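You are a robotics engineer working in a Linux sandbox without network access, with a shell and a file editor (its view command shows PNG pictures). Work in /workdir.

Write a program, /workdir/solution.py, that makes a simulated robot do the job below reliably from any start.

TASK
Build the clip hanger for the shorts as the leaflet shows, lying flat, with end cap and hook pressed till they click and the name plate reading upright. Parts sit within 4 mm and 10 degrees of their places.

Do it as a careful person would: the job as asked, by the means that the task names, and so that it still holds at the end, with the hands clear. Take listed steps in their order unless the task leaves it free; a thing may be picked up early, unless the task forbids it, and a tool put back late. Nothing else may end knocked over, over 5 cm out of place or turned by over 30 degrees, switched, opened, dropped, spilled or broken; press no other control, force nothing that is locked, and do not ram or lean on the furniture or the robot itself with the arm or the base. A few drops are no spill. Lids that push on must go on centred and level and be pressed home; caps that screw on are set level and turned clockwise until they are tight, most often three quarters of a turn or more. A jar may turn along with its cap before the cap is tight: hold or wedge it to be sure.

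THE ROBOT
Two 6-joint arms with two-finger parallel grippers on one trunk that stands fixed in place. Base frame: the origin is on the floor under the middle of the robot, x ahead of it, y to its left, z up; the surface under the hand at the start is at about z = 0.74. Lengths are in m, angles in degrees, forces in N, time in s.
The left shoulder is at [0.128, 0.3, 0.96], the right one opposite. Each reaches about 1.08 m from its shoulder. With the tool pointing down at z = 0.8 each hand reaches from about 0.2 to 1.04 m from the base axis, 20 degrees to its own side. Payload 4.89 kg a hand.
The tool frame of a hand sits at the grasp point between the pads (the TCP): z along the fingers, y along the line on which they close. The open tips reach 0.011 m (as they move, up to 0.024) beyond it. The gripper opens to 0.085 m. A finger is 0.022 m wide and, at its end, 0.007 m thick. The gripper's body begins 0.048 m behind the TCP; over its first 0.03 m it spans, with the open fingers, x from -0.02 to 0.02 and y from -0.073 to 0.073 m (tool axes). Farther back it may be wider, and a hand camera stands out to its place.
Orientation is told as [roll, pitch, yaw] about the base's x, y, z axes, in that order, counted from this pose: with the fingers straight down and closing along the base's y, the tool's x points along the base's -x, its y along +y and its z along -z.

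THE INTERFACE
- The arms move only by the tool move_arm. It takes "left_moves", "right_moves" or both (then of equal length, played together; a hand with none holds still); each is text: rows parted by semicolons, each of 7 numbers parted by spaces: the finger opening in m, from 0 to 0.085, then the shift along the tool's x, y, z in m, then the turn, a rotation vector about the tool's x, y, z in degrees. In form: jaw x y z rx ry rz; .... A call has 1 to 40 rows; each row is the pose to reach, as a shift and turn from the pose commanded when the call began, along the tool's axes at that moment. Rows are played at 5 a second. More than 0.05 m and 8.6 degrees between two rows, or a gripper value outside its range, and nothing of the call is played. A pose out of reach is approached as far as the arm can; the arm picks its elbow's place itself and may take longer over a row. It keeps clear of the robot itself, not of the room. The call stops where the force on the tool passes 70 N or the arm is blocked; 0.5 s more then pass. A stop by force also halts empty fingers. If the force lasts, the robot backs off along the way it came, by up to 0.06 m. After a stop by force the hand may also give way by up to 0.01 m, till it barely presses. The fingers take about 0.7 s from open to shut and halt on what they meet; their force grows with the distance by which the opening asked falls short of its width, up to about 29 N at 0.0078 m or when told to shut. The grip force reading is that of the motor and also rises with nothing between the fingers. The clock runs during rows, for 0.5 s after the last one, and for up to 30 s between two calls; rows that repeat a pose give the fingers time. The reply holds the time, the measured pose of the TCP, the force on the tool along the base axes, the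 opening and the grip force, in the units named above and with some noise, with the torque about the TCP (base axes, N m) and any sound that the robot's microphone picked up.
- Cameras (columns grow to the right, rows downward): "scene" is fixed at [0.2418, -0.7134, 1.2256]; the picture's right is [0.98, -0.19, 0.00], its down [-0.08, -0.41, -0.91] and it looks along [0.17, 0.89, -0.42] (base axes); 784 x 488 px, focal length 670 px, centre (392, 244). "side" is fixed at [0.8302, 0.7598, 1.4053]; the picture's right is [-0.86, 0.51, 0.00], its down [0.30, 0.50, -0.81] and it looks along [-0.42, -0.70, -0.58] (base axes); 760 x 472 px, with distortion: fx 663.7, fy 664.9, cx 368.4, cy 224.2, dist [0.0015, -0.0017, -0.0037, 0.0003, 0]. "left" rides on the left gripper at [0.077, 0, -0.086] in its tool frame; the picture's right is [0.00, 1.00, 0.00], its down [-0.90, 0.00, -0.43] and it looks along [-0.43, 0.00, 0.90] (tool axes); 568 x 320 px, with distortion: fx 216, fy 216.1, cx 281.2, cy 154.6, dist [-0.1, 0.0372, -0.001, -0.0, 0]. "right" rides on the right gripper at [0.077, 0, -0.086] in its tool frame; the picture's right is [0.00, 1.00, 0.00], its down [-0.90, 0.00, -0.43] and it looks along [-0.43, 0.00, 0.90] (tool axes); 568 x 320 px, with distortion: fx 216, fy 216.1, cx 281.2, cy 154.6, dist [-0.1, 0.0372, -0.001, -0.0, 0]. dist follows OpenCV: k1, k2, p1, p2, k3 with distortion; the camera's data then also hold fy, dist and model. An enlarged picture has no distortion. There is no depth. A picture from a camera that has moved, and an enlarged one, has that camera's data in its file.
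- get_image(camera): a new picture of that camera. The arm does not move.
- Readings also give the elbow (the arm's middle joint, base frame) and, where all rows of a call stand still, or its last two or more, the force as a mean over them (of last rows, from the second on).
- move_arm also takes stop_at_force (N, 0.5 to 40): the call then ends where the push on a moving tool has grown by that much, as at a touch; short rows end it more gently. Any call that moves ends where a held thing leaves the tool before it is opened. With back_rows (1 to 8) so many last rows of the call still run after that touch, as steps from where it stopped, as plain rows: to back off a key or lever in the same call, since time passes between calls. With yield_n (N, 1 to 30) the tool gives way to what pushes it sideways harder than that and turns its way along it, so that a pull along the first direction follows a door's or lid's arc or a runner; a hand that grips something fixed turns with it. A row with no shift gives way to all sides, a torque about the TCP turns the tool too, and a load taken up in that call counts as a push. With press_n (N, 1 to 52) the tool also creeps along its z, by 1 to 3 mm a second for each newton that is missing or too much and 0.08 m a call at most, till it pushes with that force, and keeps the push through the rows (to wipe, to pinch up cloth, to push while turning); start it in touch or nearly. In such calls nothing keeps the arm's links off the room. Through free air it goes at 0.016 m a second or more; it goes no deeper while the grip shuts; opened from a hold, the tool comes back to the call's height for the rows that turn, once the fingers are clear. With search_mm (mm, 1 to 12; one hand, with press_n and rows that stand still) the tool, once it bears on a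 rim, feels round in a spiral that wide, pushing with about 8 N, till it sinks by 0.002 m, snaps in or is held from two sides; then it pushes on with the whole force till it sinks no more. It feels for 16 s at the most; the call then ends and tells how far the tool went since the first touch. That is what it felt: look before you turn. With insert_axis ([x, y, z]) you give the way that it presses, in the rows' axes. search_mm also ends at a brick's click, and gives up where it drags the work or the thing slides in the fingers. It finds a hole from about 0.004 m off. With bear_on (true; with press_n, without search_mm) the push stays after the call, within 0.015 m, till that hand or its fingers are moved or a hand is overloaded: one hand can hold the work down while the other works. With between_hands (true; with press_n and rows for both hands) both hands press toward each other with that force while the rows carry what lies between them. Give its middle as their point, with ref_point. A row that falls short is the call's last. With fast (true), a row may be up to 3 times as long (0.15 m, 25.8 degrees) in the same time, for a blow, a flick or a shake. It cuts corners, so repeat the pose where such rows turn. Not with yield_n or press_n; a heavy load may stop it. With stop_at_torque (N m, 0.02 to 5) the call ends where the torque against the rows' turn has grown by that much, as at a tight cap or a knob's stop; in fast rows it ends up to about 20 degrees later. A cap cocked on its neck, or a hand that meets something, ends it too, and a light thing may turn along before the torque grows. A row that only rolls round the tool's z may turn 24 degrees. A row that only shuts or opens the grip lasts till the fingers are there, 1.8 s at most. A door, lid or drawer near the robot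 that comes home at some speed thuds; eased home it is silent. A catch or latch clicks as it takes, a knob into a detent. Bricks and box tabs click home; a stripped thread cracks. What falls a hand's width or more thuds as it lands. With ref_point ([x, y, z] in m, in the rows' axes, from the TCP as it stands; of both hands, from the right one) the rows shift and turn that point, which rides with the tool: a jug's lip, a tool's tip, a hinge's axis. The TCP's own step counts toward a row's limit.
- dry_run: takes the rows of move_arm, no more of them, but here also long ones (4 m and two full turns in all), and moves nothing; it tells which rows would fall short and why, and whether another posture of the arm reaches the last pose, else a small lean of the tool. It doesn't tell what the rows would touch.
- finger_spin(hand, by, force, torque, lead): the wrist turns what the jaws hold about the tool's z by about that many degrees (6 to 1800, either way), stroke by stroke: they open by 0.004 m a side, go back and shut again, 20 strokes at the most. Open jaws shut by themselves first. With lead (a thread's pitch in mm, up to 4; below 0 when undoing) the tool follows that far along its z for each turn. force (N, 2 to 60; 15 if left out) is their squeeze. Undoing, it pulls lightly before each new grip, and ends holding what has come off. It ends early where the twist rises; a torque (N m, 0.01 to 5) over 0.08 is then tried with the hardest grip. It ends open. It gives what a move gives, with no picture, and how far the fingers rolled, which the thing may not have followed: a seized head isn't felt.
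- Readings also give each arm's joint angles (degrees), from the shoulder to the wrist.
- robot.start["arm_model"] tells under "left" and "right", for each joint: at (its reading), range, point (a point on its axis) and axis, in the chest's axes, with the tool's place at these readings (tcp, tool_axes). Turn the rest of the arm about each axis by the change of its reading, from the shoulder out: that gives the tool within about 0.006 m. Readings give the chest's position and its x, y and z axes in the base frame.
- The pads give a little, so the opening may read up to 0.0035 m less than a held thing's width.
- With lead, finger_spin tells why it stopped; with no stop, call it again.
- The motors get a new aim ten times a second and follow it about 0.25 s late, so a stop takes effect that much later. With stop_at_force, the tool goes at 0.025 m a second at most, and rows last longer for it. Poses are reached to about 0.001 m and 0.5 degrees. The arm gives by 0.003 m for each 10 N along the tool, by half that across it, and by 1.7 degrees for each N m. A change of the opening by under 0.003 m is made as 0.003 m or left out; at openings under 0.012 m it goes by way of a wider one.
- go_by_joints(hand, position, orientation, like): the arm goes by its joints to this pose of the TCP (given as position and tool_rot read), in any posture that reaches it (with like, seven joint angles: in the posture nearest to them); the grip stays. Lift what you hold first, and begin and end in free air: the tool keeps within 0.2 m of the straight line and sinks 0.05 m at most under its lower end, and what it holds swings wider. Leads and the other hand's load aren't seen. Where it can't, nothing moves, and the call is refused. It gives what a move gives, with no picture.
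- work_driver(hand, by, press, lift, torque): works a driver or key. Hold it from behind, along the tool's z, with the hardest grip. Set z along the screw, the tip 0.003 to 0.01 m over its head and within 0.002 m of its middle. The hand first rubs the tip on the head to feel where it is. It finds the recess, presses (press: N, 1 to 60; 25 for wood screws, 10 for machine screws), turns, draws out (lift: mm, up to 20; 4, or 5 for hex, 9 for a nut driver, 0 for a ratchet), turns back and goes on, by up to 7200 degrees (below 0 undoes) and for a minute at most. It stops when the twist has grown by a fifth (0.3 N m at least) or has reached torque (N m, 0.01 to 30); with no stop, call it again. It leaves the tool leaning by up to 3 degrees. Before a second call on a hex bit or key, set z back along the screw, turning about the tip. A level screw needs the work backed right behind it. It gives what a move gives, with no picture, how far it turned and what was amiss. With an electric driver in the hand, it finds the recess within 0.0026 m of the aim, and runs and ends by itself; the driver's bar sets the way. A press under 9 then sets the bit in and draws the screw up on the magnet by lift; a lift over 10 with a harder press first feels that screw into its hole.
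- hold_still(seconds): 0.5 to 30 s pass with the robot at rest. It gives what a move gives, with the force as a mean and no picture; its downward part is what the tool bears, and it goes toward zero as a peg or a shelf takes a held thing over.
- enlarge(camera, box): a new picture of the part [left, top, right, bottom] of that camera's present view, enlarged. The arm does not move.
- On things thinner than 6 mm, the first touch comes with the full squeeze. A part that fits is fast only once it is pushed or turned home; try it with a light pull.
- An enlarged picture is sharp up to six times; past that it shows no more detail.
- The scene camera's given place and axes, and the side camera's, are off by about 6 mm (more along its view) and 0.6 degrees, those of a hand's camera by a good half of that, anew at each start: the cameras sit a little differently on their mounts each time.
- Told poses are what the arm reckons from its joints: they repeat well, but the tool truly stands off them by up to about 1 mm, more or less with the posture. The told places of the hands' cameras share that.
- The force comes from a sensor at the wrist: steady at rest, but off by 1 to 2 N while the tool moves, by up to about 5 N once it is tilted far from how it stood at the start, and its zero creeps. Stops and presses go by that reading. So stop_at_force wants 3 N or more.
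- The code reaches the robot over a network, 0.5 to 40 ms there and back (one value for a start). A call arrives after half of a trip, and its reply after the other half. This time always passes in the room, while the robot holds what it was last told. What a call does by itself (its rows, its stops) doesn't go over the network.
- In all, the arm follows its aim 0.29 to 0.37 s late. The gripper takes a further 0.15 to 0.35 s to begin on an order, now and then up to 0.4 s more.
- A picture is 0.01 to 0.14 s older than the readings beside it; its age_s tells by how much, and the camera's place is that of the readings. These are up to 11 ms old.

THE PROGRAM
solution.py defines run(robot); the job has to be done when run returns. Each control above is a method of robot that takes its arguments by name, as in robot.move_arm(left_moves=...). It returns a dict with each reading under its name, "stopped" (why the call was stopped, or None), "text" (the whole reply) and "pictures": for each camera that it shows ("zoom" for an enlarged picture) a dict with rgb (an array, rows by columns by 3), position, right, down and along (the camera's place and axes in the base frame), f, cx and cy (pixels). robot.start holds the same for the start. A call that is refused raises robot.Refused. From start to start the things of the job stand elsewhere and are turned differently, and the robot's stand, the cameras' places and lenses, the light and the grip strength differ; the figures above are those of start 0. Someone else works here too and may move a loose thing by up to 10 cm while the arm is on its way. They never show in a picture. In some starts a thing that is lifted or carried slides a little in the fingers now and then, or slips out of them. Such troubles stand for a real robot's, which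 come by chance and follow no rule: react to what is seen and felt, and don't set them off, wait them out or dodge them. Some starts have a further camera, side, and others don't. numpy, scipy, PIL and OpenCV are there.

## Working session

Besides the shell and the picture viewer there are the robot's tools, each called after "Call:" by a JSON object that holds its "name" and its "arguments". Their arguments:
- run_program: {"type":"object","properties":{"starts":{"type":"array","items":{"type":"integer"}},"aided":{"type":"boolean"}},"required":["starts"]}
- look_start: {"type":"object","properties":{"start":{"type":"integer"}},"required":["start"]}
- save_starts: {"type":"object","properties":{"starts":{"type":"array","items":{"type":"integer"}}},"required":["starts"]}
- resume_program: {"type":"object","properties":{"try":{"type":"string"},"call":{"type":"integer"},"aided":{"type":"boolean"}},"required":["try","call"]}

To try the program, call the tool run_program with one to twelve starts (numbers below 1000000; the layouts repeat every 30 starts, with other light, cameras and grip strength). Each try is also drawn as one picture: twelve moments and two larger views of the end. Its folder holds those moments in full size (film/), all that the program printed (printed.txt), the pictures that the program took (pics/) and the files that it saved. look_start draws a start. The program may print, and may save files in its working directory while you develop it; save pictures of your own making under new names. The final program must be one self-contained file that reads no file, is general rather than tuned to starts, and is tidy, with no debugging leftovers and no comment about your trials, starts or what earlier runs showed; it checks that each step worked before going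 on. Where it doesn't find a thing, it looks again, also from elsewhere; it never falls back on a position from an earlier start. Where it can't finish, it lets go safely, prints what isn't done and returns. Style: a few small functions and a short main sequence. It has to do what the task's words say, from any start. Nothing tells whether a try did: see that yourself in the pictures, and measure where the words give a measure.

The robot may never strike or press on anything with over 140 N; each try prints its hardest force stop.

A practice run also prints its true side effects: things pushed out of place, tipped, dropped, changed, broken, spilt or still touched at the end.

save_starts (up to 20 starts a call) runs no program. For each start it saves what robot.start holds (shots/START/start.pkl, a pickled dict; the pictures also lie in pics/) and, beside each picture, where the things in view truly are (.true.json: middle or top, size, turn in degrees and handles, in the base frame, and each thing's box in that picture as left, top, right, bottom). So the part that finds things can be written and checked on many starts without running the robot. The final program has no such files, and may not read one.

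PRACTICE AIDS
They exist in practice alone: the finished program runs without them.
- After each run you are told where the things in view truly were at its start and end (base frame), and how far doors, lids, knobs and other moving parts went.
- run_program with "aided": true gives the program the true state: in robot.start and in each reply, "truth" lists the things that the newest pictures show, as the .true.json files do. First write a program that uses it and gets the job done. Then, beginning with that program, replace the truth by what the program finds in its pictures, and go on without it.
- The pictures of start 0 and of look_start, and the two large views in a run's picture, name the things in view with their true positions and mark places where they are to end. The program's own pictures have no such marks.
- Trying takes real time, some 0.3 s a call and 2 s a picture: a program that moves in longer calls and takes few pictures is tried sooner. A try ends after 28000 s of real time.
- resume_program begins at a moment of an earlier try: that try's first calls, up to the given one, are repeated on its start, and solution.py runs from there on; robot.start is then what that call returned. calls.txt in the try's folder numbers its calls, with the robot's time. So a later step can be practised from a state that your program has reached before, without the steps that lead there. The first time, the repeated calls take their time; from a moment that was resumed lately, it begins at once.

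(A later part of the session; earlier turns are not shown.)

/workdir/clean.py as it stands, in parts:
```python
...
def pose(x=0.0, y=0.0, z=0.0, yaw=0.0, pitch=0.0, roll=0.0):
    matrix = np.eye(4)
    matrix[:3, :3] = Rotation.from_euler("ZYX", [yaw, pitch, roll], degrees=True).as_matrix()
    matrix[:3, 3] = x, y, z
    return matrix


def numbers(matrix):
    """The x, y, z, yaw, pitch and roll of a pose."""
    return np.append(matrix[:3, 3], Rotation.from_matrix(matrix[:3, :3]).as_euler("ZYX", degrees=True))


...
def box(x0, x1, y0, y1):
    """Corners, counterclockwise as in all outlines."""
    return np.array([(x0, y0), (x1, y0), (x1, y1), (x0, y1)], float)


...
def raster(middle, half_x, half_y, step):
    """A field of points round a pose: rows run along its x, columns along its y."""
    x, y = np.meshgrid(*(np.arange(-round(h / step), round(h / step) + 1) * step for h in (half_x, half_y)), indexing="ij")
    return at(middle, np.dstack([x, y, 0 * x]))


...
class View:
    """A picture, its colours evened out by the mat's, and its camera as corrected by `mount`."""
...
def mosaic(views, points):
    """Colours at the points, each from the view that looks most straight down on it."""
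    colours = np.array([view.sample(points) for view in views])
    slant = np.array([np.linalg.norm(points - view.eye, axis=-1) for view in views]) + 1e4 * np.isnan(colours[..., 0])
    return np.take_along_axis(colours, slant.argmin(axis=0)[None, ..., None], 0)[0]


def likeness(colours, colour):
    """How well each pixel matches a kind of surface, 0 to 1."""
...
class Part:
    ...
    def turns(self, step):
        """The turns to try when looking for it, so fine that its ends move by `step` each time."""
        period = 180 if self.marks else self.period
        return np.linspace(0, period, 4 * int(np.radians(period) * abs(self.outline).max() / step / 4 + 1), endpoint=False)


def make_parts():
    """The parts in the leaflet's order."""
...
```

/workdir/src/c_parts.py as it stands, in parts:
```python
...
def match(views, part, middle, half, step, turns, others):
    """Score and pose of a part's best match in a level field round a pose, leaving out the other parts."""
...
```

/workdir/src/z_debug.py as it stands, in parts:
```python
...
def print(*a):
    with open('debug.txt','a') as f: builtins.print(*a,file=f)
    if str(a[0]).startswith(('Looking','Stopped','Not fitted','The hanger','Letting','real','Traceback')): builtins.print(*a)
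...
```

```bash
cd /workdir; cat src/z_debug.py src/t_drop.py mp.py
```

```text
# ================= debugging aids (not part of the final program)
import pickle, time, traceback
np.set_printoptions(suppress=True, precision=1, linewidth=200)
NAME={'frame':'wooden hanger frame','sleeve':'non-slip sleeve','rod':'hanger rod','right clip':'waistband clip','left clip':'waistband clip','hook':'swivel hook','end cap':'rod end cap','cube':'size cube','name plate':'name plate'}
LOG={'finds':[],'truth':{}}
VERBOSE=True
import builtins
def print(*a):
    with open('debug.txt','a') as f: builtins.print(*a,file=f)
    if str(a[0]).startswith(('Looking','Stopped','Not fitted','The hanger','Letting','real','Traceback')): builtins.print(*a)
def _note(r):
    if isinstance(r,dict) and r.get('truth'):
        LOG['last']=r['truth']
def _true(part,truth):
    c=[t for t in truth if t['name']==NAME[part.name]]
    if not c: return None
    return min(c,key=lambda t:np.linalg.norm(np.array(t['centre'][:2])*1000-part.place[:2,3]))
def _tstr(t): return 'unseen' if t is None else f"{np.array(t['centre'])*1000} yaw {t['yaw']} tilt {t['tilt']} z {np.array(t['foot_top_z'])*1000}"
_move=Arm.move
def move(self,goal,**k):
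    r=_move(self,goal,**k); _note(self.reply); LOG['n']=LOG.get('n',0)+1
    e=numbers(inverse(goal)@self.measured())
    if r or k.get('loaded') or 'heard' in self.reply or 'press_n' in k or (VERBOSE and ('stop_at_force' in k or k.get('jaw')==0)):
        print(f"      t{self.reply['t']:.0f} {self.name} {numbers(goal)} err {np.array2string(e,precision=2)} F {self.read('force')} w {self.opening():.1f} {self.reply.get('heard','')} {str(r)[:70] if r else ''}")
    return r
Arm.move=move
_pic=Arm.picture
def picture(self,points):
    rb=self.robot
    class R:
        def enlarge(_,**k):
            r=rb.enlarge(**k); _note(r); LOG.setdefault('pics',[]).append((r['pictures']['zoom'],self.mount)); return r
    self.robot=R()
    try: return _pic(self,points)
    finally: self.robot=rb
Arm.picture=picture
_match,_refine=match,refine
def match(*a):
    r=_match(*a); LOG['score']=r[0]
    if a[4]==2: print(f'   survey {a[1].name} {r[0]:.2f} {numbers(r[1])[[0,1,3]]}')
    return r
_rw=right_way
def right_way(*a):
    r=_rw(*a); LOG["agree"]=r[1]; return r
def refine(*a,**k):
    r=_refine(*a,**k); LOG.setdefault('ref',[]).append(r); return r
_find=find
def find(bench,arm,part):
    LOG['ref']=[]; n=len(LOG.get('pics',[])); before=part.place
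    try: _find(bench,arm,part)
    finally:
        t=_true(part,LOG.get('last',[]))
        print(f"  find {part.name} ({arm.name}) pic {n} sc {LOG.get("score",0):.2f} ag {LOG.get("agree",0):.2f}{" TIPPED" if part.tipped else ""}",*[f'{numbers(p)} {s:.2f}' for p,s in LOG['ref']],'| true',_tstr(t), '| seat err', numbers(inverse(bench.frame.place@part.seat)@part.place)[[0,1,3]] if part.seated and part is not bench.frame else '')
        LOG['finds'].append((part.name,arm.name,n,len(LOG.get('pics',[])),before,part.place,arm.mat,t,part.seated,[(o.name,o.place) for o in bench.others(part)]))
_cal=Arm.calibrate
def calibrate(self,mat):
    _cal(self,mat); print(self.name,'mount',np.round(numbers(self.mount),2).tolist(),'mat',np.round(numbers(self.mat),2).tolist())
Arm.calibrate=calibrate
def _wrap(name):
    f=globals()[name]
    def g(bench,*a):
        p=[x for x in a if isinstance(x,Part)]
        print(f"{name} {p[0].name if p else ''} t={bench.right.reply['t']:.0f}/{bench.left.reply['t']:.0f}")
        return f(bench,*a)
    globals()[name]=g
for n in ('set_in','thread','press_cap','press_hook','lay_aside','survey'): _wrap(n)
_run=run
def run(robot):
    t0=time.time()
    try: _run(robot)
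    except Exception: print(traceback.format_exc()[-600:]); builtins.print(traceback.format_exc()[-400:])
    print('real',round(time.time()-t0),'moves',LOG.get('n'),'pics',len(LOG.get('pics',[])))
    pickle.dump(LOG,open('log.pkl','wb'))

# ---- practice harness: lets go of parts on the way
P={'rod':0.6,'hook':0.6,'end cap':0.5,'name plate':0.5,'cube':0.35,'right clip':0.2,'left clip':0.2,'sleeve':0.3}
SKIP=[(352,-168),(593,-352)]
SEED=1
DROP={}
_fetch=fetch
def fetch(bench,arm,part):
    r=_fetch(bench,arm,part)
    if part.name in DROP: arm.drop=DROP.pop(part.name); arm.dropname=part.name
    return r
_travel=Arm.travel
def travel(self,goal,**k):
    f=getattr(self,'drop',None)
    if f is not None and self.held:
        self.drop=None; self.rise()
        path=self.path(self.above(goal),5)
        self.reach(path[min(len(path)-1,int(f*len(path)))],rest=0)
        held=self.held; self.held=0
        print(f'DROP {self.dropname} at {f:.2f} {numbers(self.pose)}'); builtins.print('drop',self.dropname)
        self.move(self.pose,jaw=held+8,rest=3); self.held=held; self.jaw=0
    return _travel(self,goal,**k)
Arm.travel=travel
_run2=run
def run(robot):
    T={t['name']:t for t in robot.start['truth']}
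    c=np.round(np.array(T['name plate']['centre'][:2])*1000) if 'name plate' in T else np.array([1,1])
    rng=np.random.default_rng([SEED,*np.abs(c).astype(int)])
    if not any(np.abs(c-s).max()<3 for s in SKIP):
        for n,p in P.items():
            if rng.random()<p: DROP[n]=rng.uniform(0.05,1)
    _run2(robot)
import pickle,sys,numpy as np,cv2
ims=[]
for a in sys.argv[2:]:
    run,idx=a.split(':'); L=pickle.load(open(f'runs/{run}/log.pkl','rb'))
    for i in idx.split(','):
        im=L['pics'][int(i)][0]['rgb']; s=min(568/im.shape[1],400/im.shape[0]); im=cv2.resize(im,None,fx=s,fy=s)
        im=np.pad(im,((0,400-im.shape[0]),(0,568-im.shape[1]),(0,0))); cv2.putText(im,f'{run}:{i}',(5,20),0,0.6,(255,255,0),2); ims.append(im)
while len(ims)%3: ims.append(ims[0]*0)
cv2.imwrite(sys.argv[1],np.vstack([np.hstack(ims[i:i+3]) for i in range(0,len(ims),3)])[...,::-1])
```

```bash
cd /workdir; ls runs | tail -15; for s in 3 4; do echo == $s; grep -n -A28 "DROP.*clip" runs/026_start$s/debug.txt | cut -c1-260 | head -70; done
```

```text
025_start0
025_start15
025_start16
026_start0
026_start1
026_start15
026_start17
026_start18
026_start2
026_start3
026_start4
026_start5
026_start6
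026_start7
026_start9
== 3
57:DROP right clip at 0.24 [ 482.3 -181.4  776.4   41.8   -0.    -0. ]
58-Looking again: the right hand lost its load
59-survey  t=208/147
60-   survey frame 0.93 [492.  30.   0.]
61-   survey rod 0.84 [312.   13.9  90. ]
62-   survey hook 0.88 [583.8 270.1   0. ]
63-   survey right clip 0.94 [ 496.2 -170.    45. ]
64-   survey left clip 0.87 [649.9 170.1  75. ]
65-   survey name plate 0.63 [ 508.3 -304.    18. ]
66-   survey end cap 0.61 [371.8 279.9  67.5]
67-   survey cube 0.81 [ 458.2 -208.    90. ]
68-set_in right clip t=221/216
69-  find frame (right) pic 38 sc 0.87 ag 1.00 [490.2  30.9 754.4   0.2  -0.    0. ] 0.88 | true [490.  30. 754.] yaw -90.0 tilt 90 z [746. 762.] | seat err 
70-  find right clip (right) pic 39 sc 0.97 ag 0.83 [ 495.5 -169.6  754.4   41.7   -0.     0. ] 0.97 | true [ 495. -170.  754.] yaw -48.0 tilt 0 z [746. 762.] | seat err 
71-      t242 right [ 482.8 -180.9  749.4   41.7   -0.     0. ] err [ 0.11 -0.33 -0.01 -0.29  0.    0.1 ] F [-0.9  0.3  0.4] w 31.6  
72-      t244 right [ 482.8 -180.9  749.4   41.7   -0.     0. ] err [ 0.11 -0.33 -0.01  0.21  0.    0.1 ] F [-0.6  0.8 -0.1] w 21.9  
73-      t250 right [423.7 -92.3 756.4   0.2  -0.    0. ] err [ 0.03  0.3   8.5   0.1   0.1  -0.1 ] F [ 0.4 -0.7  0.2] w 21.9  stopped in row 4 (right hand): the force on the tool changed by as muc
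74-      t253 right [422.9 -92.3 756.4   0.2  -0.    0. ] err [-0.01 -0.25  0.3  -0.3  -0.3  -0.  ] F [ 0.4 -0.8  0.3] w 21.9  
75-      t255 right [422.9 -92.3 748.9   0.2  -0.    0. ] err [ 0.09 -0.05  0.6  -0.3  -0.3  -0.  ] F [0.1 0.6 0.6] w 21.9  stopped in row 4 (right hand): the force on the tool changed by as muc
76-  find right clip (right) pic 40 sc 0.96 ag 0.77 [439.9 -92.4 754.4  -0.1  -0.   -0. ] 0.96 | true [439. -92. 754.] yaw -90.0 tilt 0 z [746. 762.] | seat err [-0.7 -0.1 -0.3]
77-set_in left clip t=259/216
78-  find frame (left) pic 41 sc 0.92 ag 1.00 [490.4  30.8 753.9   0.   -0.   -0. ] 0.97 | true [490.  30. 754.] yaw -90.0 tilt 90 z [746. 762.] | seat err 
79-  find left clip (left) pic 42 sc 0.97 ag 0.67 [650.8 168.3 753.9  74.8  -0.   -0. ] 0.98 | true [650. 167. 754.] yaw -15.0 tilt 0 z [746. 762.] | seat err 
80-      t276 left [646.4 151.9 748.9  74.8  -0.   -0. ] err [ 0.19  0.08 -0.38  0.15  0.2  -0.1 ] F [-0.7 -0.1  0.3] w 31.6  
81-      t278 left [646.4 151.9 748.9  74.8  -0.   -0. ] err [ 0.19  0.08 -0.38  0.15  0.2  -0.1 ] F [-0.6 -0.2  0.3] w 21.9  
82:DROP left clip at 0.82 [458.2 153.6 775.9  11.7   0.1   0.1]
83-Looking again: the left hand lost its load
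84-survey  t=263/288
85-   survey frame 0.75 [490.   32.   -1.4]
86-   survey rod 0.86 [312.   13.9  90. ]
87-   survey hook 0.83 [581.8 270.1   0. ]
88-   survey left clip 0.84 [459.9 158.    0. ]
89-   survey name plate 0.65 [ 508.3 -304.    18. ]
90-   survey end cap 0.69 [ 371.8  279.9 -112.5]
91-   survey cube 0.73 [ 458.2 -208.    90. ]
92-set_in left clip t=300/295
93-  find frame (left) pic 47 sc 0.86 ag 1.00 [487.7  35.3 753.9   0.2  -0.    0. ] 0.83 | true [488.  35. 754.] yaw -90.0 tilt 90 z [746. 762.] | seat err 
94-  find left clip (left) pic 48 sc 0.96 ag 0.89 [462.6 158.  753.9   6.9  -0.   -0. ] 0.49 | true [460. 157. 765.] yaw -84.0 tilt 23 z [746. 784.] | seat err 
95-Looking again: the left clip is not where it was
96-survey  t=315/325
97-   survey frame 0.59 [486.  34.   0.]
98-   survey rod 0.85 [312.   13.9  90. ]
99-   survey hook 0.77 [583.8 270.1   0. ]
100-   survey left clip 0.89 [463.9 158.    0. ]
101-   survey name plate 0.63 [ 506.3 -304.    18. ]
102-   survey end cap 0.72 [371.8 279.9 -67.5]
103-   survey cube 0.78 [ 458.2 -210.    90. ]
104-set_in left clip t=338/333
105-  find frame (left) pic 53 sc 0.85 ag 1.00 [488.   35.4 753.9   0.1  -0.   -0. ] 0.88 | true [488.  35. 754.] yaw -90.0 tilt 90 z [746. 762.] | seat err 
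106-  find left clip (left) pic 54 sc 0.97 ag 0.88 [461.7 158.3 753.9   7.2   0.   -0. ] 0.49 | true [460. 157. 765.] yaw -84.0 tilt 23 z [746. 784.] | seat err 
107-Looking again: the left clip is not where it was
108-survey  t=350/360
109-   survey frame 0.81 [490.  36.   0.]
110-   survey rod 0.82 [312.   13.9  90. ]
== 4
26:DROP right clip at 0.60 [ 597.  -199.7  775.8   15.1   -0.     0. ]
27-Looking again: the right hand lost its load
28-survey  t=125/60
29-   survey frame 0.76 [592.  -68.    1.5]
30-   survey rod 0.86 [412. -88.  90.]
31-   survey hook 0.75 [682.1 172.   -0. ]
32-   survey right clip 0.96 [ 608.  -194.     7.5]
33-   survey left clip 0.86 [ 642.1  258.  -120. ]
34-   survey name plate 0.64 [ 691.9 -342.  -117. ]
35-   survey end cap 0.72 [ 472.1  180.  -112.5]
36-   survey cube 0.77 [ 557.9 -310.    90. ]
37-set_in right clip t=138/134
38-  find frame (right) pic 26 sc 0.79 ag 1.00 [590.  -69.8 753.8   0.2  -0.   -0. ] 0.78 | true [590. -70. 754.] yaw -90.0 tilt 90 z [746. 762.] | seat err 
39-  find right clip (right) pic 27 sc 0.99 ag 0.70 [ 607.6 -198.7  753.8   11.8    0.    -0. ] 0.65 | true [ 609. -196.  766.] yaw -85.0 tilt 25 z [746. 786.] | seat err 
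40-lay_aside right clip t=157/134
41-  find right clip (right) pic 28 sc 0.99 ag 0.73 [ 607.7 -198.1  753.8   11.2   -0.    -0. ] 0.63 | true [ 609. -196.  766.] yaw -85.0 tilt 25 z [746. 786.] | seat err 
42-      t164 right [ 590.6 -201.5  748.8   11.2   -0.    -0. ] err [-0.36  0.17 12.55  0.2   0.1   0.  ] F [0.2 0.5 1. ] w 32.4  stopped in row 6 (right hand): the force on the tool changed by as muc
43-Looking again: the right hand did not get where it should: stopped in row 6 (right hand): the force on the tool changed by as much as was asked; the commanded pose now lies on the row's line, as far along as the tool got
44-survey  t=168/134
45-   survey frame 0.68 [588. -70.  -0.]
46-   survey rod 0.88 [412. -86.  90.]
47-   survey hook 0.77 [682.1 172.   -0. ]
48-   survey right clip 0.88 [ 612.  -194.     7.5]
49-   survey left clip 0.79 [ 642.1  258.  -120. ]
50-   survey name plate 0.63 [ 691.9 -342.  -117. ]
51-   survey end cap 0.76 [ 472.1  180.  -112.5]
52-   survey cube 0.78 [ 557.9 -310.    90. ]
53-set_in right clip t=182/177
54-  find frame (right) pic 33 sc 0.78 ag 1.00 [589.8 -70.1 753.8   0.1  -0.   -0. ] 0.75 | true [590. -70. 754.] yaw -90.0 tilt 90 z [746. 762.] | seat err 
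```

View /workdir/pics/drops.png

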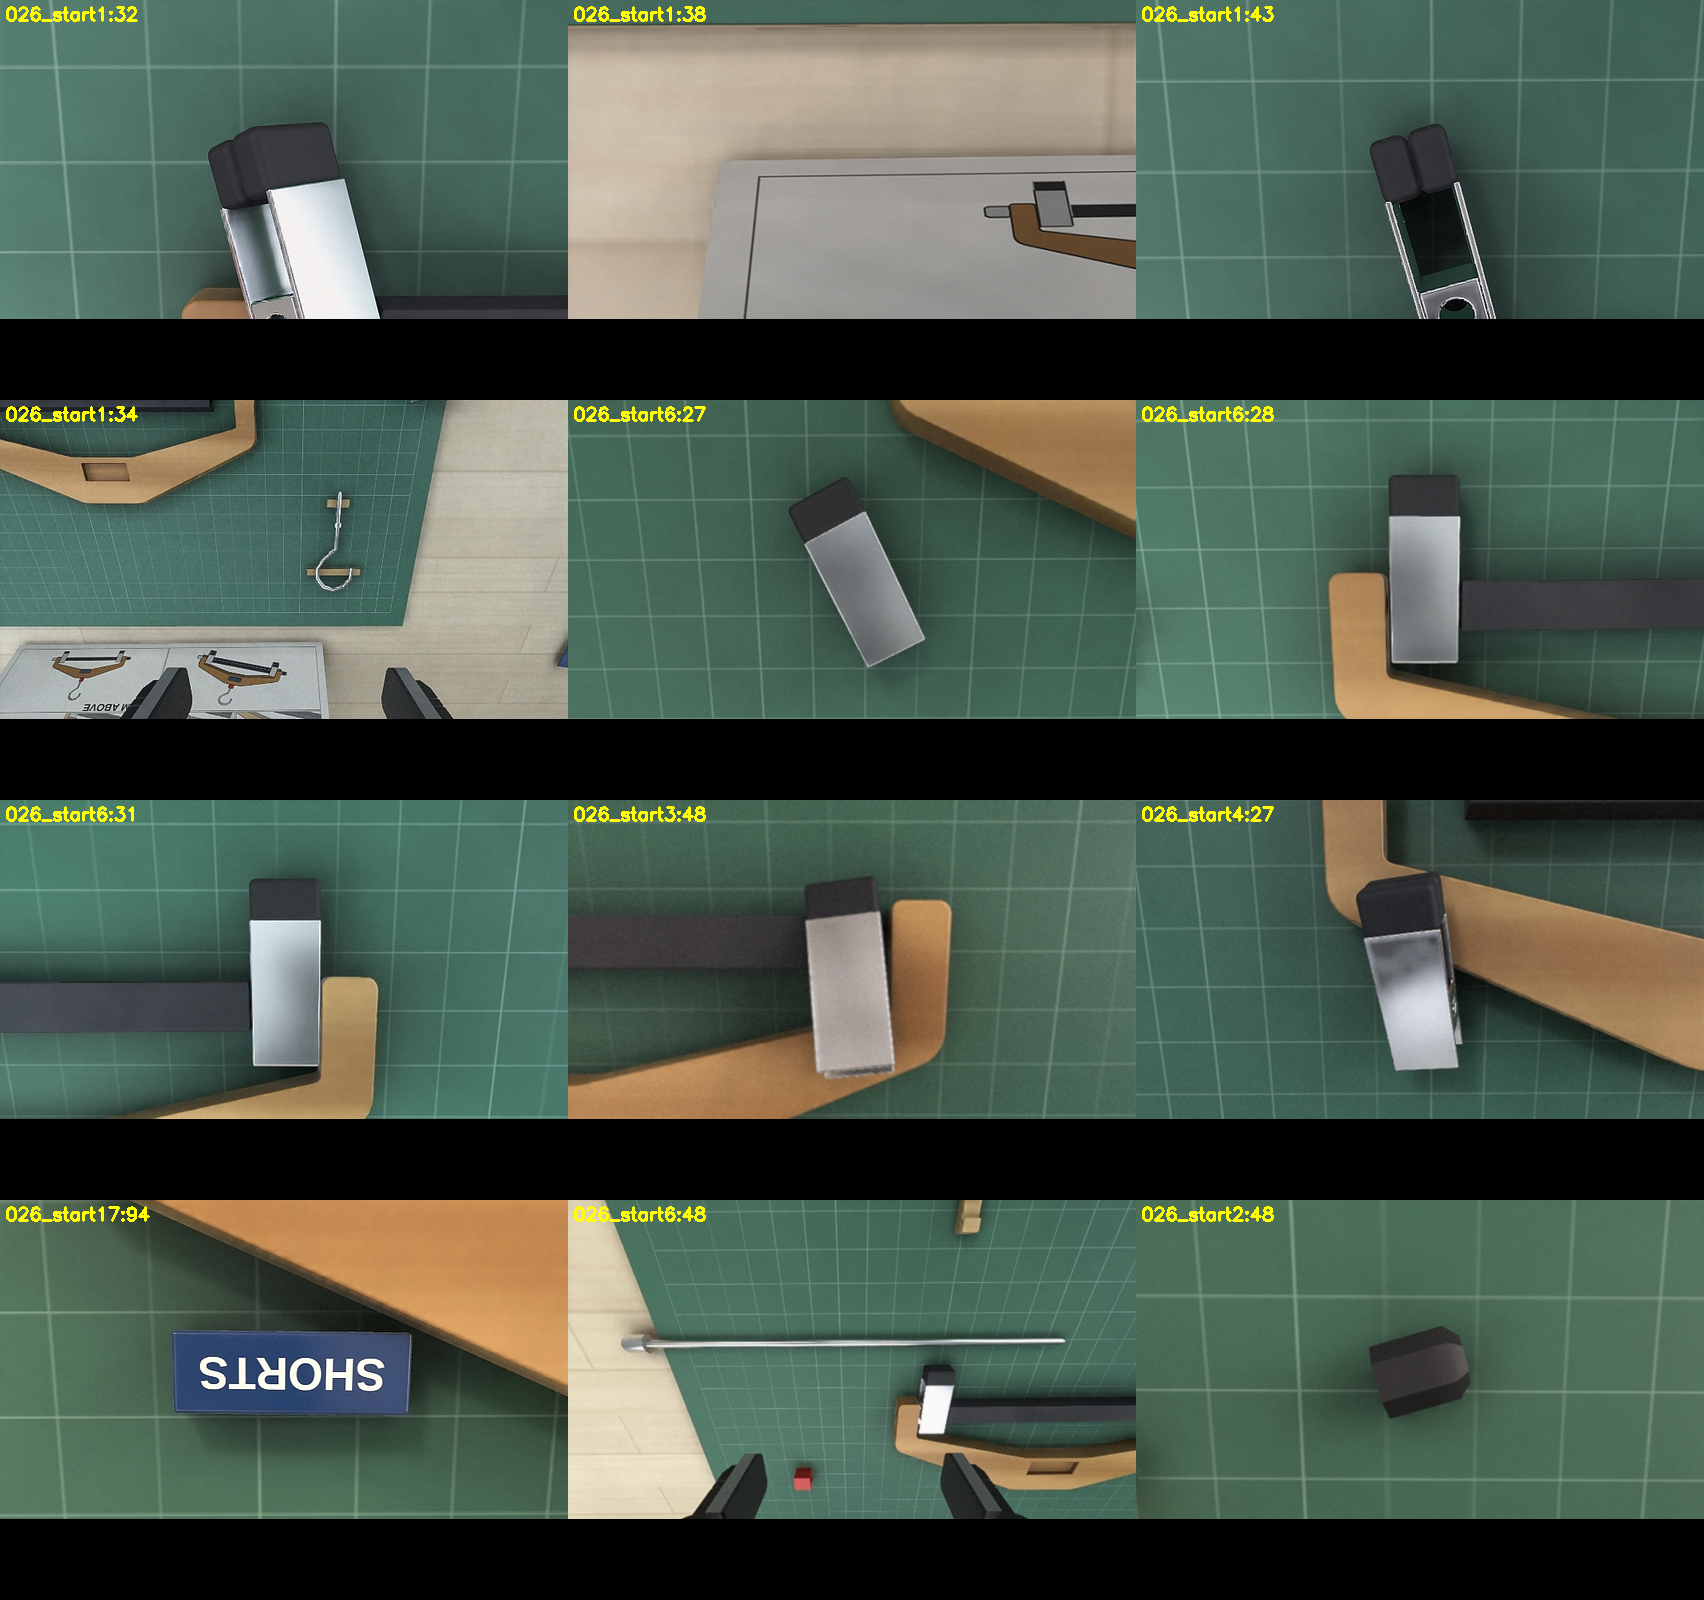

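```bash
cd /workdir; cat > t21.py <<'E'
import re,glob,collections,numpy as np
D=collections.defaultdict(list)
for f in sorted(glob.glob('runs/02[2-6]_start*/debug.txt')):
    for l in open(f):
        m=re.match(r'  find (.*?) \((\w+)\) pic (\d+) sc ([-\d.]+) ag ([-\d.]+)( TIPPED)? (.*)\| true (.*)\| seat err (.*)',l)
        if not m: continue
        sh=[float(x) for x in re.findall(r'\] ([\d.]+)',m[7])]
        t=re.search(r'tilt (\d+)',m[8])
        D[m[1].replace('right ','').replace('left ','')].append((float(m[4]),max(sh or [0]),int(t[1]) if t else -1,bool(m[9].strip()),f.split('/')[1],int(m[3])))
for k,v in D.items():
    print(k,len(v),'score pct',np.percentile([x[0] for x in v],[0,2,5,10,50]),'share',np.percentile([x[1] for x in v],[0,2,5,10,50]))
    if k in('clip','sleeve','cube','end cap'):
        for x in sorted(v,key=lambda x:x[1])[:26 if k=='clip' else 8]: print('   ',x)
E
python3 t21.py; sed -n '/DROP/,+40p' runs/026_start1/debug.txt | cut -c1-220 | head -60
```

```text
cube 110 score pct [0.     0.84   0.8645 0.87   0.93  ] share [0. 1. 1. 1. 1.]
    (0.0, 0.0, 90, False, '024_start34', 26)
    (0.94, 1.0, 90, False, '023_start15', 17)
    (0.83, 1.0, 180, False, '023_start15', 19)
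    (0.94, 1.0, 90, False, '023_start16', 17)
    (0.84, 1.0, 0, False, '023_start16', 19)
    (0.94, 1.0, 90, False, '023_start7', 17)
    (0.84, 1.0, 0, False, '023_start7', 19)
    (0.94, 1.0, 90, False, '024_start0', 33)
name plate 72 score pct [0.     0.7342 0.76   0.77   0.79  ] share [0.    0.58  0.58  0.893 1.   ]
end cap 29 score pct [0.59  0.702 0.79  0.902 0.95 ] share [0.48   0.4912 0.508  0.696  0.81  ]
    (0.79, 0.48, 90, False, '026_start1', 48)
    (0.79, 0.5, 90, False, '026_start1', 43)
    (0.59, 0.52, 90, False, '026_start1', 32)
    (0.96, 0.74, 90, False, '026_start17', 76)
    (0.95, 0.74, 90, False, '026_start9', 49)
    (0.95, 0.76, 90, False, '023_start16', 27)
    (0.94, 0.77, 90, False, '023_start15', 27)
    (0.93, 0.77, 90, False, '024_start13', 36)
frame 249 score pct [0.76   0.8096 0.86   0.88   0.93  ] share [0.75  0.79  0.844 0.87  0.95 ]
sleeve 90 score pct [0.     0.6786 0.8945 0.9    0.92  ] share [0.     0.7254 0.95   0.95   0.99  ]
    (0.0, 0.0, 90, False, '024_start17', 18)
    (0.0, 0.0, 90, False, '026_start3', 18)
    (0.91, 0.93, 90, True, '026_start0', 39)
    (0.91, 0.94, 90, True, '024_start19', 36)
    (0.92, 0.95, 90, True, '024_start17', 53)
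    (0.92, 0.95, 90, True, '024_start18', 32)
    (0.91, 0.95, 90, True, '024_start3', 29)
    (0.9, 0.95, 90, True, '024_start34', 34)
clip 241 score pct [0.   0.76 0.94 0.96 0.97] share [0.13 0.45 0.53 0.86 0.97]
    (0.11, 0.13, 0, False, '024_start8', 21)
    (0.0, 0.14, 0, False, '024_start7', 91)
    (0.97, 0.42, 24, False, '026_start4', 55)
    (0.53, 0.44, 90, False, '026_start1', 38)
    (0.54, 0.45, 90, False, '026_start1', 54)
    (0.98, 0.45, 24, False, '026_start4', 49)
    (0.96, 0.49, 23, False, '026_start3', 48)
    (0.97, 0.49, 23, False, '026_start3', 54)
    (0.96, 0.49, 23, False, '026_start3', 74)
    (0.96, 0.51, 23, False, '026_start3', 68)
    (0.96, 0.52, 23, False, '026_start3', 61)
    (0.96, 0.53, 23, False, '026_start3', 60)
    (0.96, 0.53, 23, False, '026_start3', 67)
    (0.98, 0.6, 24, False, '026_start4', 48)
    (0.99, 0.61, 25, False, '026_start4', 34)
    (0.99, 0.63, 25, False, '026_start4', 28)
    (0.98, 0.63, 24, False, '026_start4', 41)
    (0.99, 0.65, 25, False, '026_start4', 27)
    (0.99, 0.65, 25, False, '026_start4', 35)
    (0.98, 0.65, 24, False, '026_start4', 42)
    (0.95, 0.68, 8, False, '024_start10', 24)
    (0.95, 0.68, 12, False, '026_start15', 24)
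    (0.95, 0.7, 12, False, '024_start15', 24)
    (0.94, 0.73, 8, False, '026_start1', 27)
    (0.97, 0.86, 0, False, '026_start6', 30)
    (0.97, 0.87, 0, False, '024_start8', 32)
rod 31 score pct [0.45  0.456 0.465 0.49  0.79 ] share [0.73  0.772 0.805 0.81  0.86 ]
hook 23 score pct [0.76  0.782 0.811 0.822 0.9  ] share [0.82   0.8244 0.831  0.84   0.86  ]
DROP sleeve at 0.27 [389.9   2.2 775.9  90.    0.    0.2]
Looking again: the right hand lost its load
survey  t=100/60
   survey frame 0.89 [492. -22.   0.]
   survey rod 0.80 [312.  -36.1  90. ]
   survey sleeve 0.90 [388.  -2.  90.]
   survey hook 0.71 [581.9 220.    0. ]
   survey right clip 0.88 [431.9 306.  -75. ]
   survey left clip 0.86 [ 388.1 -374.    45. ]
   survey name plate 0.74 [ 540.1 -332.   135. ]
   survey end cap 0.72 [371.9 230.   67.5]
   survey cube 0.60 [ 456.1 -260.    90. ]
set_in sleeve t=114/109
  find frame (right) pic 23 sc 0.89 ag 1.00 [489.8 -19.5 754.1   0.1  -0.    0. ] 0.86 | true [490. -20. 754.] yaw -90.0 tilt 90 z [746. 762.] | seat err 
  find sleeve (right) pic 24 sc 0.92 ag 1.00 [389.9   1.2 754.1  90.4   0.    0. ] 1.00 | true [390.   1. 754.] yaw 6.0 tilt 90 z [746. 762.] | seat err 
      t141 right [389.9   1.2 749.1  90.4   0.    0. ] err [-0.59 -0.84 -0.51  0.2   0.2  -0.  ] F [ 0.5 -0.1  0. ] w 26.0  
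      t142 right [389.9   1.2 749.1  90.4   0.    0. ] err [-0.44 -0.24 -0.31  0.2   0.1  -0.  ] F [ 0.9  0.5 -0.1] w 15.2  
      t148 right [449.8 -20.  755.8  90.1  -0.   -0. ] err [ 0.12  0.31  0.2  -0.04 -0.3  -0.1 ] F [0.8 1.2 0. ] w 15.2  
      t150 right [449.8 -20.  748.3  90.1  -0.   -0. ] err [ 0.15 -0.25  0.3  -0.04  0.1   0.  ] F [ 0.6  0.5 -0.1] w 15.2  stopped in row 4 (right hand): the force on the tool changed by as muc
  find sleeve (right) pic 25 sc 0.94 ag 1.00 [450.1 -19.3 754.1  90.2   0.   -0. ] 1.00 | true [450. -19. 754.] yaw 177.0 tilt 90 z [746. 762.] | seat err [ 0.2 -0.3  0. ]
set_in right clip t=156/109
  find frame (right) pic 26 sc 0.89 ag 1.00 [489.8 -19.3 754.1   0.1  -0.   -0. ] 0.87 | true [490. -20. 754.] yaw -90.0 tilt 90 z [746. 762.] | seat err 
  find right clip (right) pic 27 sc 0.94 ag 0.75 [ 390.2 -377.   754.1   47.3   -0.     0. ] 0.73 | true [ 389. -377.  752.] yaw -42.0 tilt 8 z [740. 763.] | seat err 
      t167 right [ 378.7 -389.5  749.1   47.3   -0.     0. ] err [ 0.18  0.03  0.39 -0.03  0.   -0.2 ] F [0.3 0.8 0.4] w 32.0  
      t169 right [ 378.7 -389.5  749.1   47.3   -0.     0. ] err [ 0.18  0.07  0.39 -0.03  0.   -0.1 ] F [0.4 0.6 0.5] w 22.4  
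DROP right clip at 0.89 [ 418.8 -166.6  776.2    4.8    0.1   -0. ]
Looking again: the right hand lost its load
survey  t=179/109
   survey frame 0.68 [488. -22.   0.]
   survey rod 0.82 [312.  -36.1  90. ]
   survey hook 0.73 [581.9 220.    0. ]
   survey right clip 0.90 [431.9 306.  -75. ]
   survey left clip 0.53 [ 724.1 -179.9  -90. ]
   survey name plate 0.77 [ 540.1 -332.   135. ]
   survey end cap 0.77 [ 414.1 -150.   112.5]
   survey cube 0.71 [ 458.1 -260.    90. ]
lay_aside end cap t=193/188
  find end cap (right) pic 32 sc 0.59 ag 0.33 [ 412.1 -152.2  752.9  103.9   -0.    -0. ] 0.52 | true [372. 230. 753.] yaw 90.0 tilt 90 z [746. 759.] | seat err 
      t213 right [ 411.1 -148.5  749.1  103.9   -0.    -0. ] err [ 0.02  0.4  18.39 -0.02 -0.1   0.1 ] F [0.4 0.6 1.5] w 25.6  stopped in row 4 (right hand): the force on the tool changed by as muc
Looking again: the right hand did not get where it should: stopped in row 4 (right hand): the force on the tool changed by as much as was asked; the commanded pose now lies on the row's line, as far along as the tool got
survey  t=218/188
```

```bash
cd /workdir; grep -n "find\|survey  \|Looking" runs/026_start1/debug.txt | cut -c1-200 | sed -n 12,40p; cat > t22.py <<'E'
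import pickle,numpy as np,cv2
from clean import *
np.set_printoptions(suppress=True,precision=1)
L=pickle.load(open('runs/026_start1/log.pkl','rb'))
parts=make_parts(); clip=parts[2]
mat=L['finds'][0][6]
V=lambda idx:[View(*L['pics'][i]) for i in idx]
for idx in ([28,29,30,31],[33,34,35,36],[39,40,41,42],[44,45,46,47]):
    for w in (10.8,9,8):
        clip.outline=box(-29,29,-w,w)
        s,p=match(V(idx),clip,pose(430,-150,754),(80,80),2,clip.turns(4),[])
        s2,p2=match(V(idx),clip,pose(730,-150,754),(80,180),2,clip.turns(4),[])
        print(idx,w,round(s,2),numbers(p),round(s2,2),numbers(p2))
E
python3 t22.py; python3 mp.py pics/m.png 026_start1:30,31,35,36,41,42
```

```text
45:survey  t=179/109
55:  find end cap (right) pic 32 sc 0.59 ag 0.33 [ 412.1 -152.2  752.9  103.9   -0.    -0. ] 0.52 | true [372. 230. 753.] yaw 90.0 tilt 90 z [746. 759.] | seat err 
57:Looking again: the right hand did not get where it should: stopped in row 4 (right hand): the force on the tool changed by as much as was asked; the commanded pose now lies on the row's line, as fa
58:survey  t=218/188
68:  find frame (right) pic 37 sc 0.89 ag 1.00 [489.9 -19.6 754.1   0.   -0.   -0. ] 0.96 | true [490. -20. 754.] yaw -90.0 tilt 90 z [746. 762.] | seat err 
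69:  find right clip (right) pic 38 sc 0.53 ag 0.13 [ 731.2 -179.5  754.1  -89.4    0.     0. ] 0.44 | true [ 412. -137.  757.] yaw -167.0 tilt 90 z [746. 768.] | seat err 
70:Looking again: the right clip is not where it was
71:survey  t=252/226
81:  find end cap (right) pic 43 sc 0.79 ag 0.49 [ 390.8 -142.8  752.9  106.4   -0.    -0. ] 0.50 | true [372. 230. 753.] yaw 90.0 tilt 90 z [746. 759.] | seat err 
83:Looking again: the right hand did not get where it should: stopped in row 4 (right hand): the force on the tool changed by as much as was asked; the commanded pose now lies on the row's line, as fa
84:survey  t=292/261
94:  find end cap (right) pic 48 sc 0.79 ag 0.49 [ 390.7 -143.3  752.9  106.7   -0.    -0. ] 0.48 | true [372. 230. 753.] yaw 90.0 tilt 90 z [746. 759.] | seat err 
95:Looking again: the end cap is not where it was
96:survey  t=322/301
106:  find frame (right) pic 53 sc 0.89 ag 1.00 [490.  -20.  754.1   0.   -0.   -0. ] 0.96 | true [490. -20. 754.] yaw -90.0 tilt 90 z [746. 762.] | seat err 
107:  find right clip (right) pic 54 sc 0.54 ag 0.12 [ 731.3 -179.3  754.1  -89.5    0.     0. ] 0.45 | true [ 412. -137.  757.] yaw -167.0 tilt 90 z [746. 768.] | seat err 
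108:Looking again: the right clip is not where it was
[28, 29, 30, 31] 10.8 0.65 [ 450. -106.  754.  -90.    0.    0.] 0.54 [ 730. -108.  754. -105.    0.    0.]
[28, 29, 30, 31] 9 0.74 [ 448. -106.  754.  -90.    0.    0.] 0.52 [ 724. -180.  754.  -90.    0.    0.]
[28, 29, 30, 31] 8 0.76 [ 448. -102.  754.   90.    0.    0.] 0.52 [ 722. -180.  754.  -90.    0.    0.]
[33, 34, 35, 36] 10.8 0.81 [ 450. -104.  754.   90.    0.    0.] 0.56 [ 722. -178.  754.  -90.    0.    0.]
[33, 34, 35, 36] 9 0.74 [ 450. -104.  754.   90.    0.    0.] 0.53 [ 720. -178.  754.  -90.    0.    0.]
[33, 34, 35, 36] 8 0.67 [ 450. -104.  754.   90.    0.    0.] 0.52 [ 720. -176.  754.  -90.    0.    0.]
[39, 40, 41, 42] 10.8 0.7 [ 448. -106.  754.   90.    0.    0.] 0.55 [ 724. -180.  754.  -90.    0.    0.]
[39, 40, 41, 42] 9 0.8 [ 448. -106.  754.   90.    0.    0.] 0.53 [ 722. -180.  754.  -90.    0.    0.]
[39, 40, 41, 42] 8 0.82 [ 448. -104.  754.   90.    0.    0.] 0.53 [ 722. -178.  754.  -90.    0.    0.]
[44, 45, 46, 47] 10.8 0.68 [ 448. -106.  754.   90.    0.    0.] 0.57 [ 728.  -108.   754.    82.5    0.     0. ]
[44, 45, 46, 47] 9 0.81 [ 448. -106.  754.   90.    0.    0.] 0.54 [ 724. -180.  754.  -90.    0.    0.]
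[44, 45, 46, 47] 8 0.84 [ 448. -104.  754.   90.    0.    0.] 0.52 [ 724. -180.  754.  -90.    0.    0.]
```

View /workdir/pics/m.png

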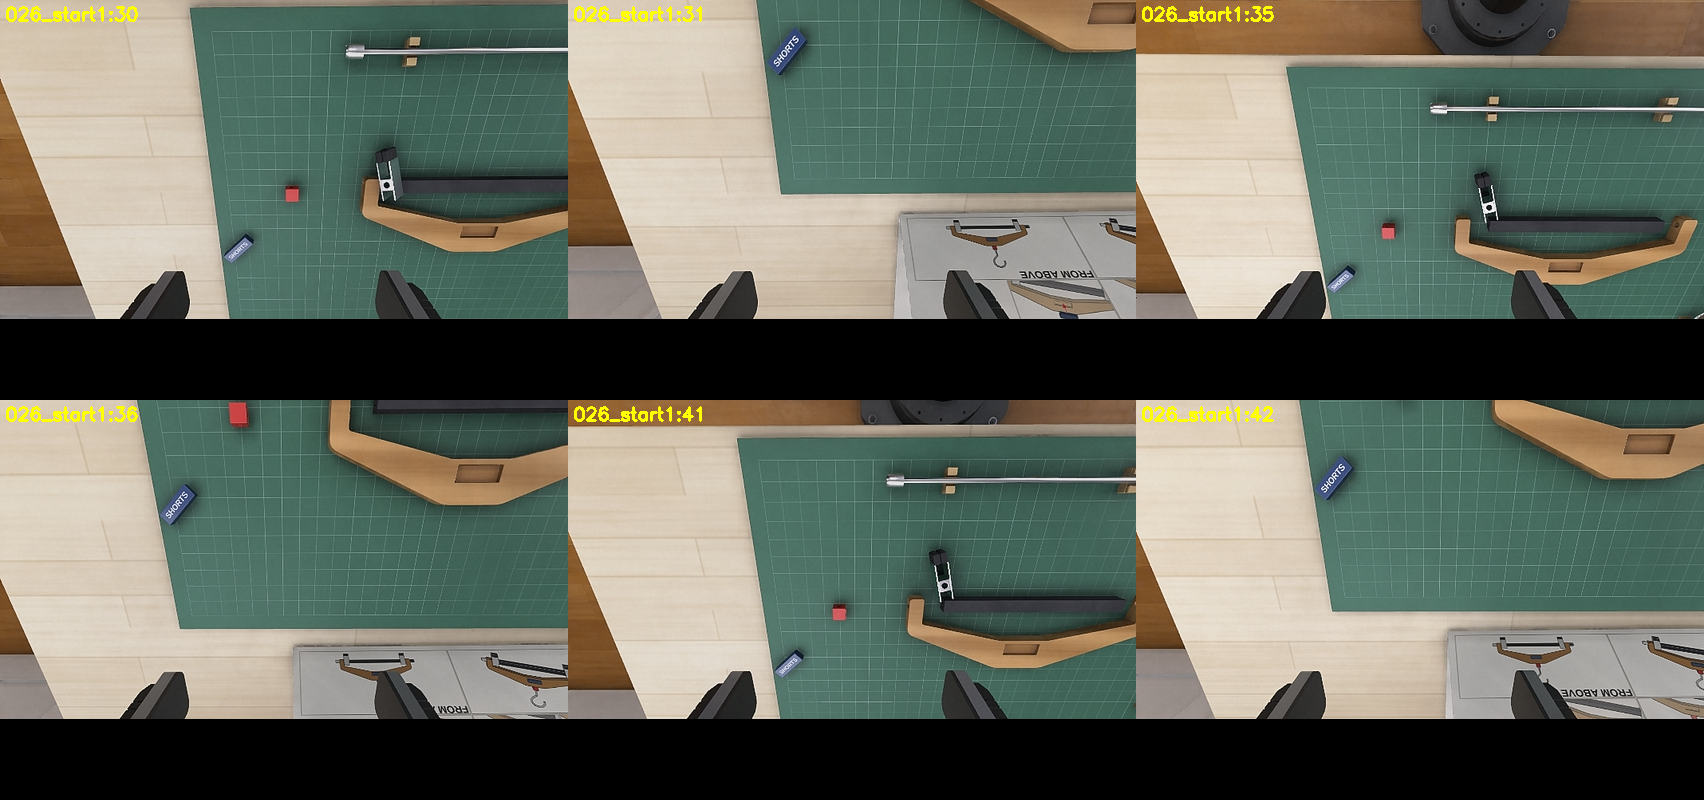

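```bash
cd /workdir; cat > t22.py <<'E'
import pickle,numpy as np,cv2
from clean import *
np.set_printoptions(suppress=True,precision=1)
L=pickle.load(open('runs/026_start1/log.pkl','rb'))
parts=make_parts(); clip=parts[2]; sl=parts[1]; sl.place=pose(450,-20,754,90)
V=lambda idx:[View(*L['pics'][i]) for i in idx]
for idx in ([28,29,30,31],[33,34,35,36],[39,40,41,42],[44,45,46,47]):
    for w in (10.8,9,8):
        clip.outline=box(-29,29,-w,w)
        s,p=match(V(idx),clip,pose(430,-150,754),(80,80),2,clip.turns(4),[sl])
        print(idx,w,round(s,2),numbers(p))
v=V([39,40,41,42]); f=raster(pose(420,-140,762),60,60,0.5); c=mosaic(v,f)
v2=V([43]); c2=mosaic(v2,f)
out=np.hstack([np.nan_to_num(c),np.dstack([likeness(c,'grey')*255]*3),np.nan_to_num(c2),np.dstack([likeness(c2,'grey')*255]*3)])
cv2.imwrite('pics/m.png',cv2.resize(np.clip(out,0,255).astype(np.uint8)[...,::-1],None,fx=1.8,fy=1.8))
E
python3 t22.py
```

```text
[28, 29, 30, 31] 10.8 0.53 [ 436. -148.  754.   15.    0.    0.]
[28, 29, 30, 31] 9 0.52 [ 436. -150.  754.   15.    0.    0.]
[28, 29, 30, 31] 8 0.48 [ 436. -150.  754.   15.    0.    0.]
[33, 34, 35, 36] 10.8 0.49 [ 412. -136.  754.   15.    0.    0.]
[33, 34, 35, 36] 9 0.56 [ 412. -136.  754.   15.    0.    0.]
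[33, 34, 35, 36] 8 0.6 [ 410. -138.  754.   15.    0.    0.]
[39, 40, 41, 42] 10.8 0.46 [ 412. -136.  754.   15.    0.    0.]
[39, 40, 41, 42] 9 0.54 [ 412. -136.  754.   15.    0.    0.]
[39, 40, 41, 42] 8 0.57 [ 412. -136.  754.   15.    0.    0.]
[44, 45, 46, 47] 10.8 0.48 [ 412. -136.  754.   15.    0.    0.]
[44, 45, 46, 47] 9 0.53 [ 412. -136.  754.   15.    0.    0.]
[44, 45, 46, 47] 8 0.54 [ 412. -136.  754.   15.    0.    0.]
```

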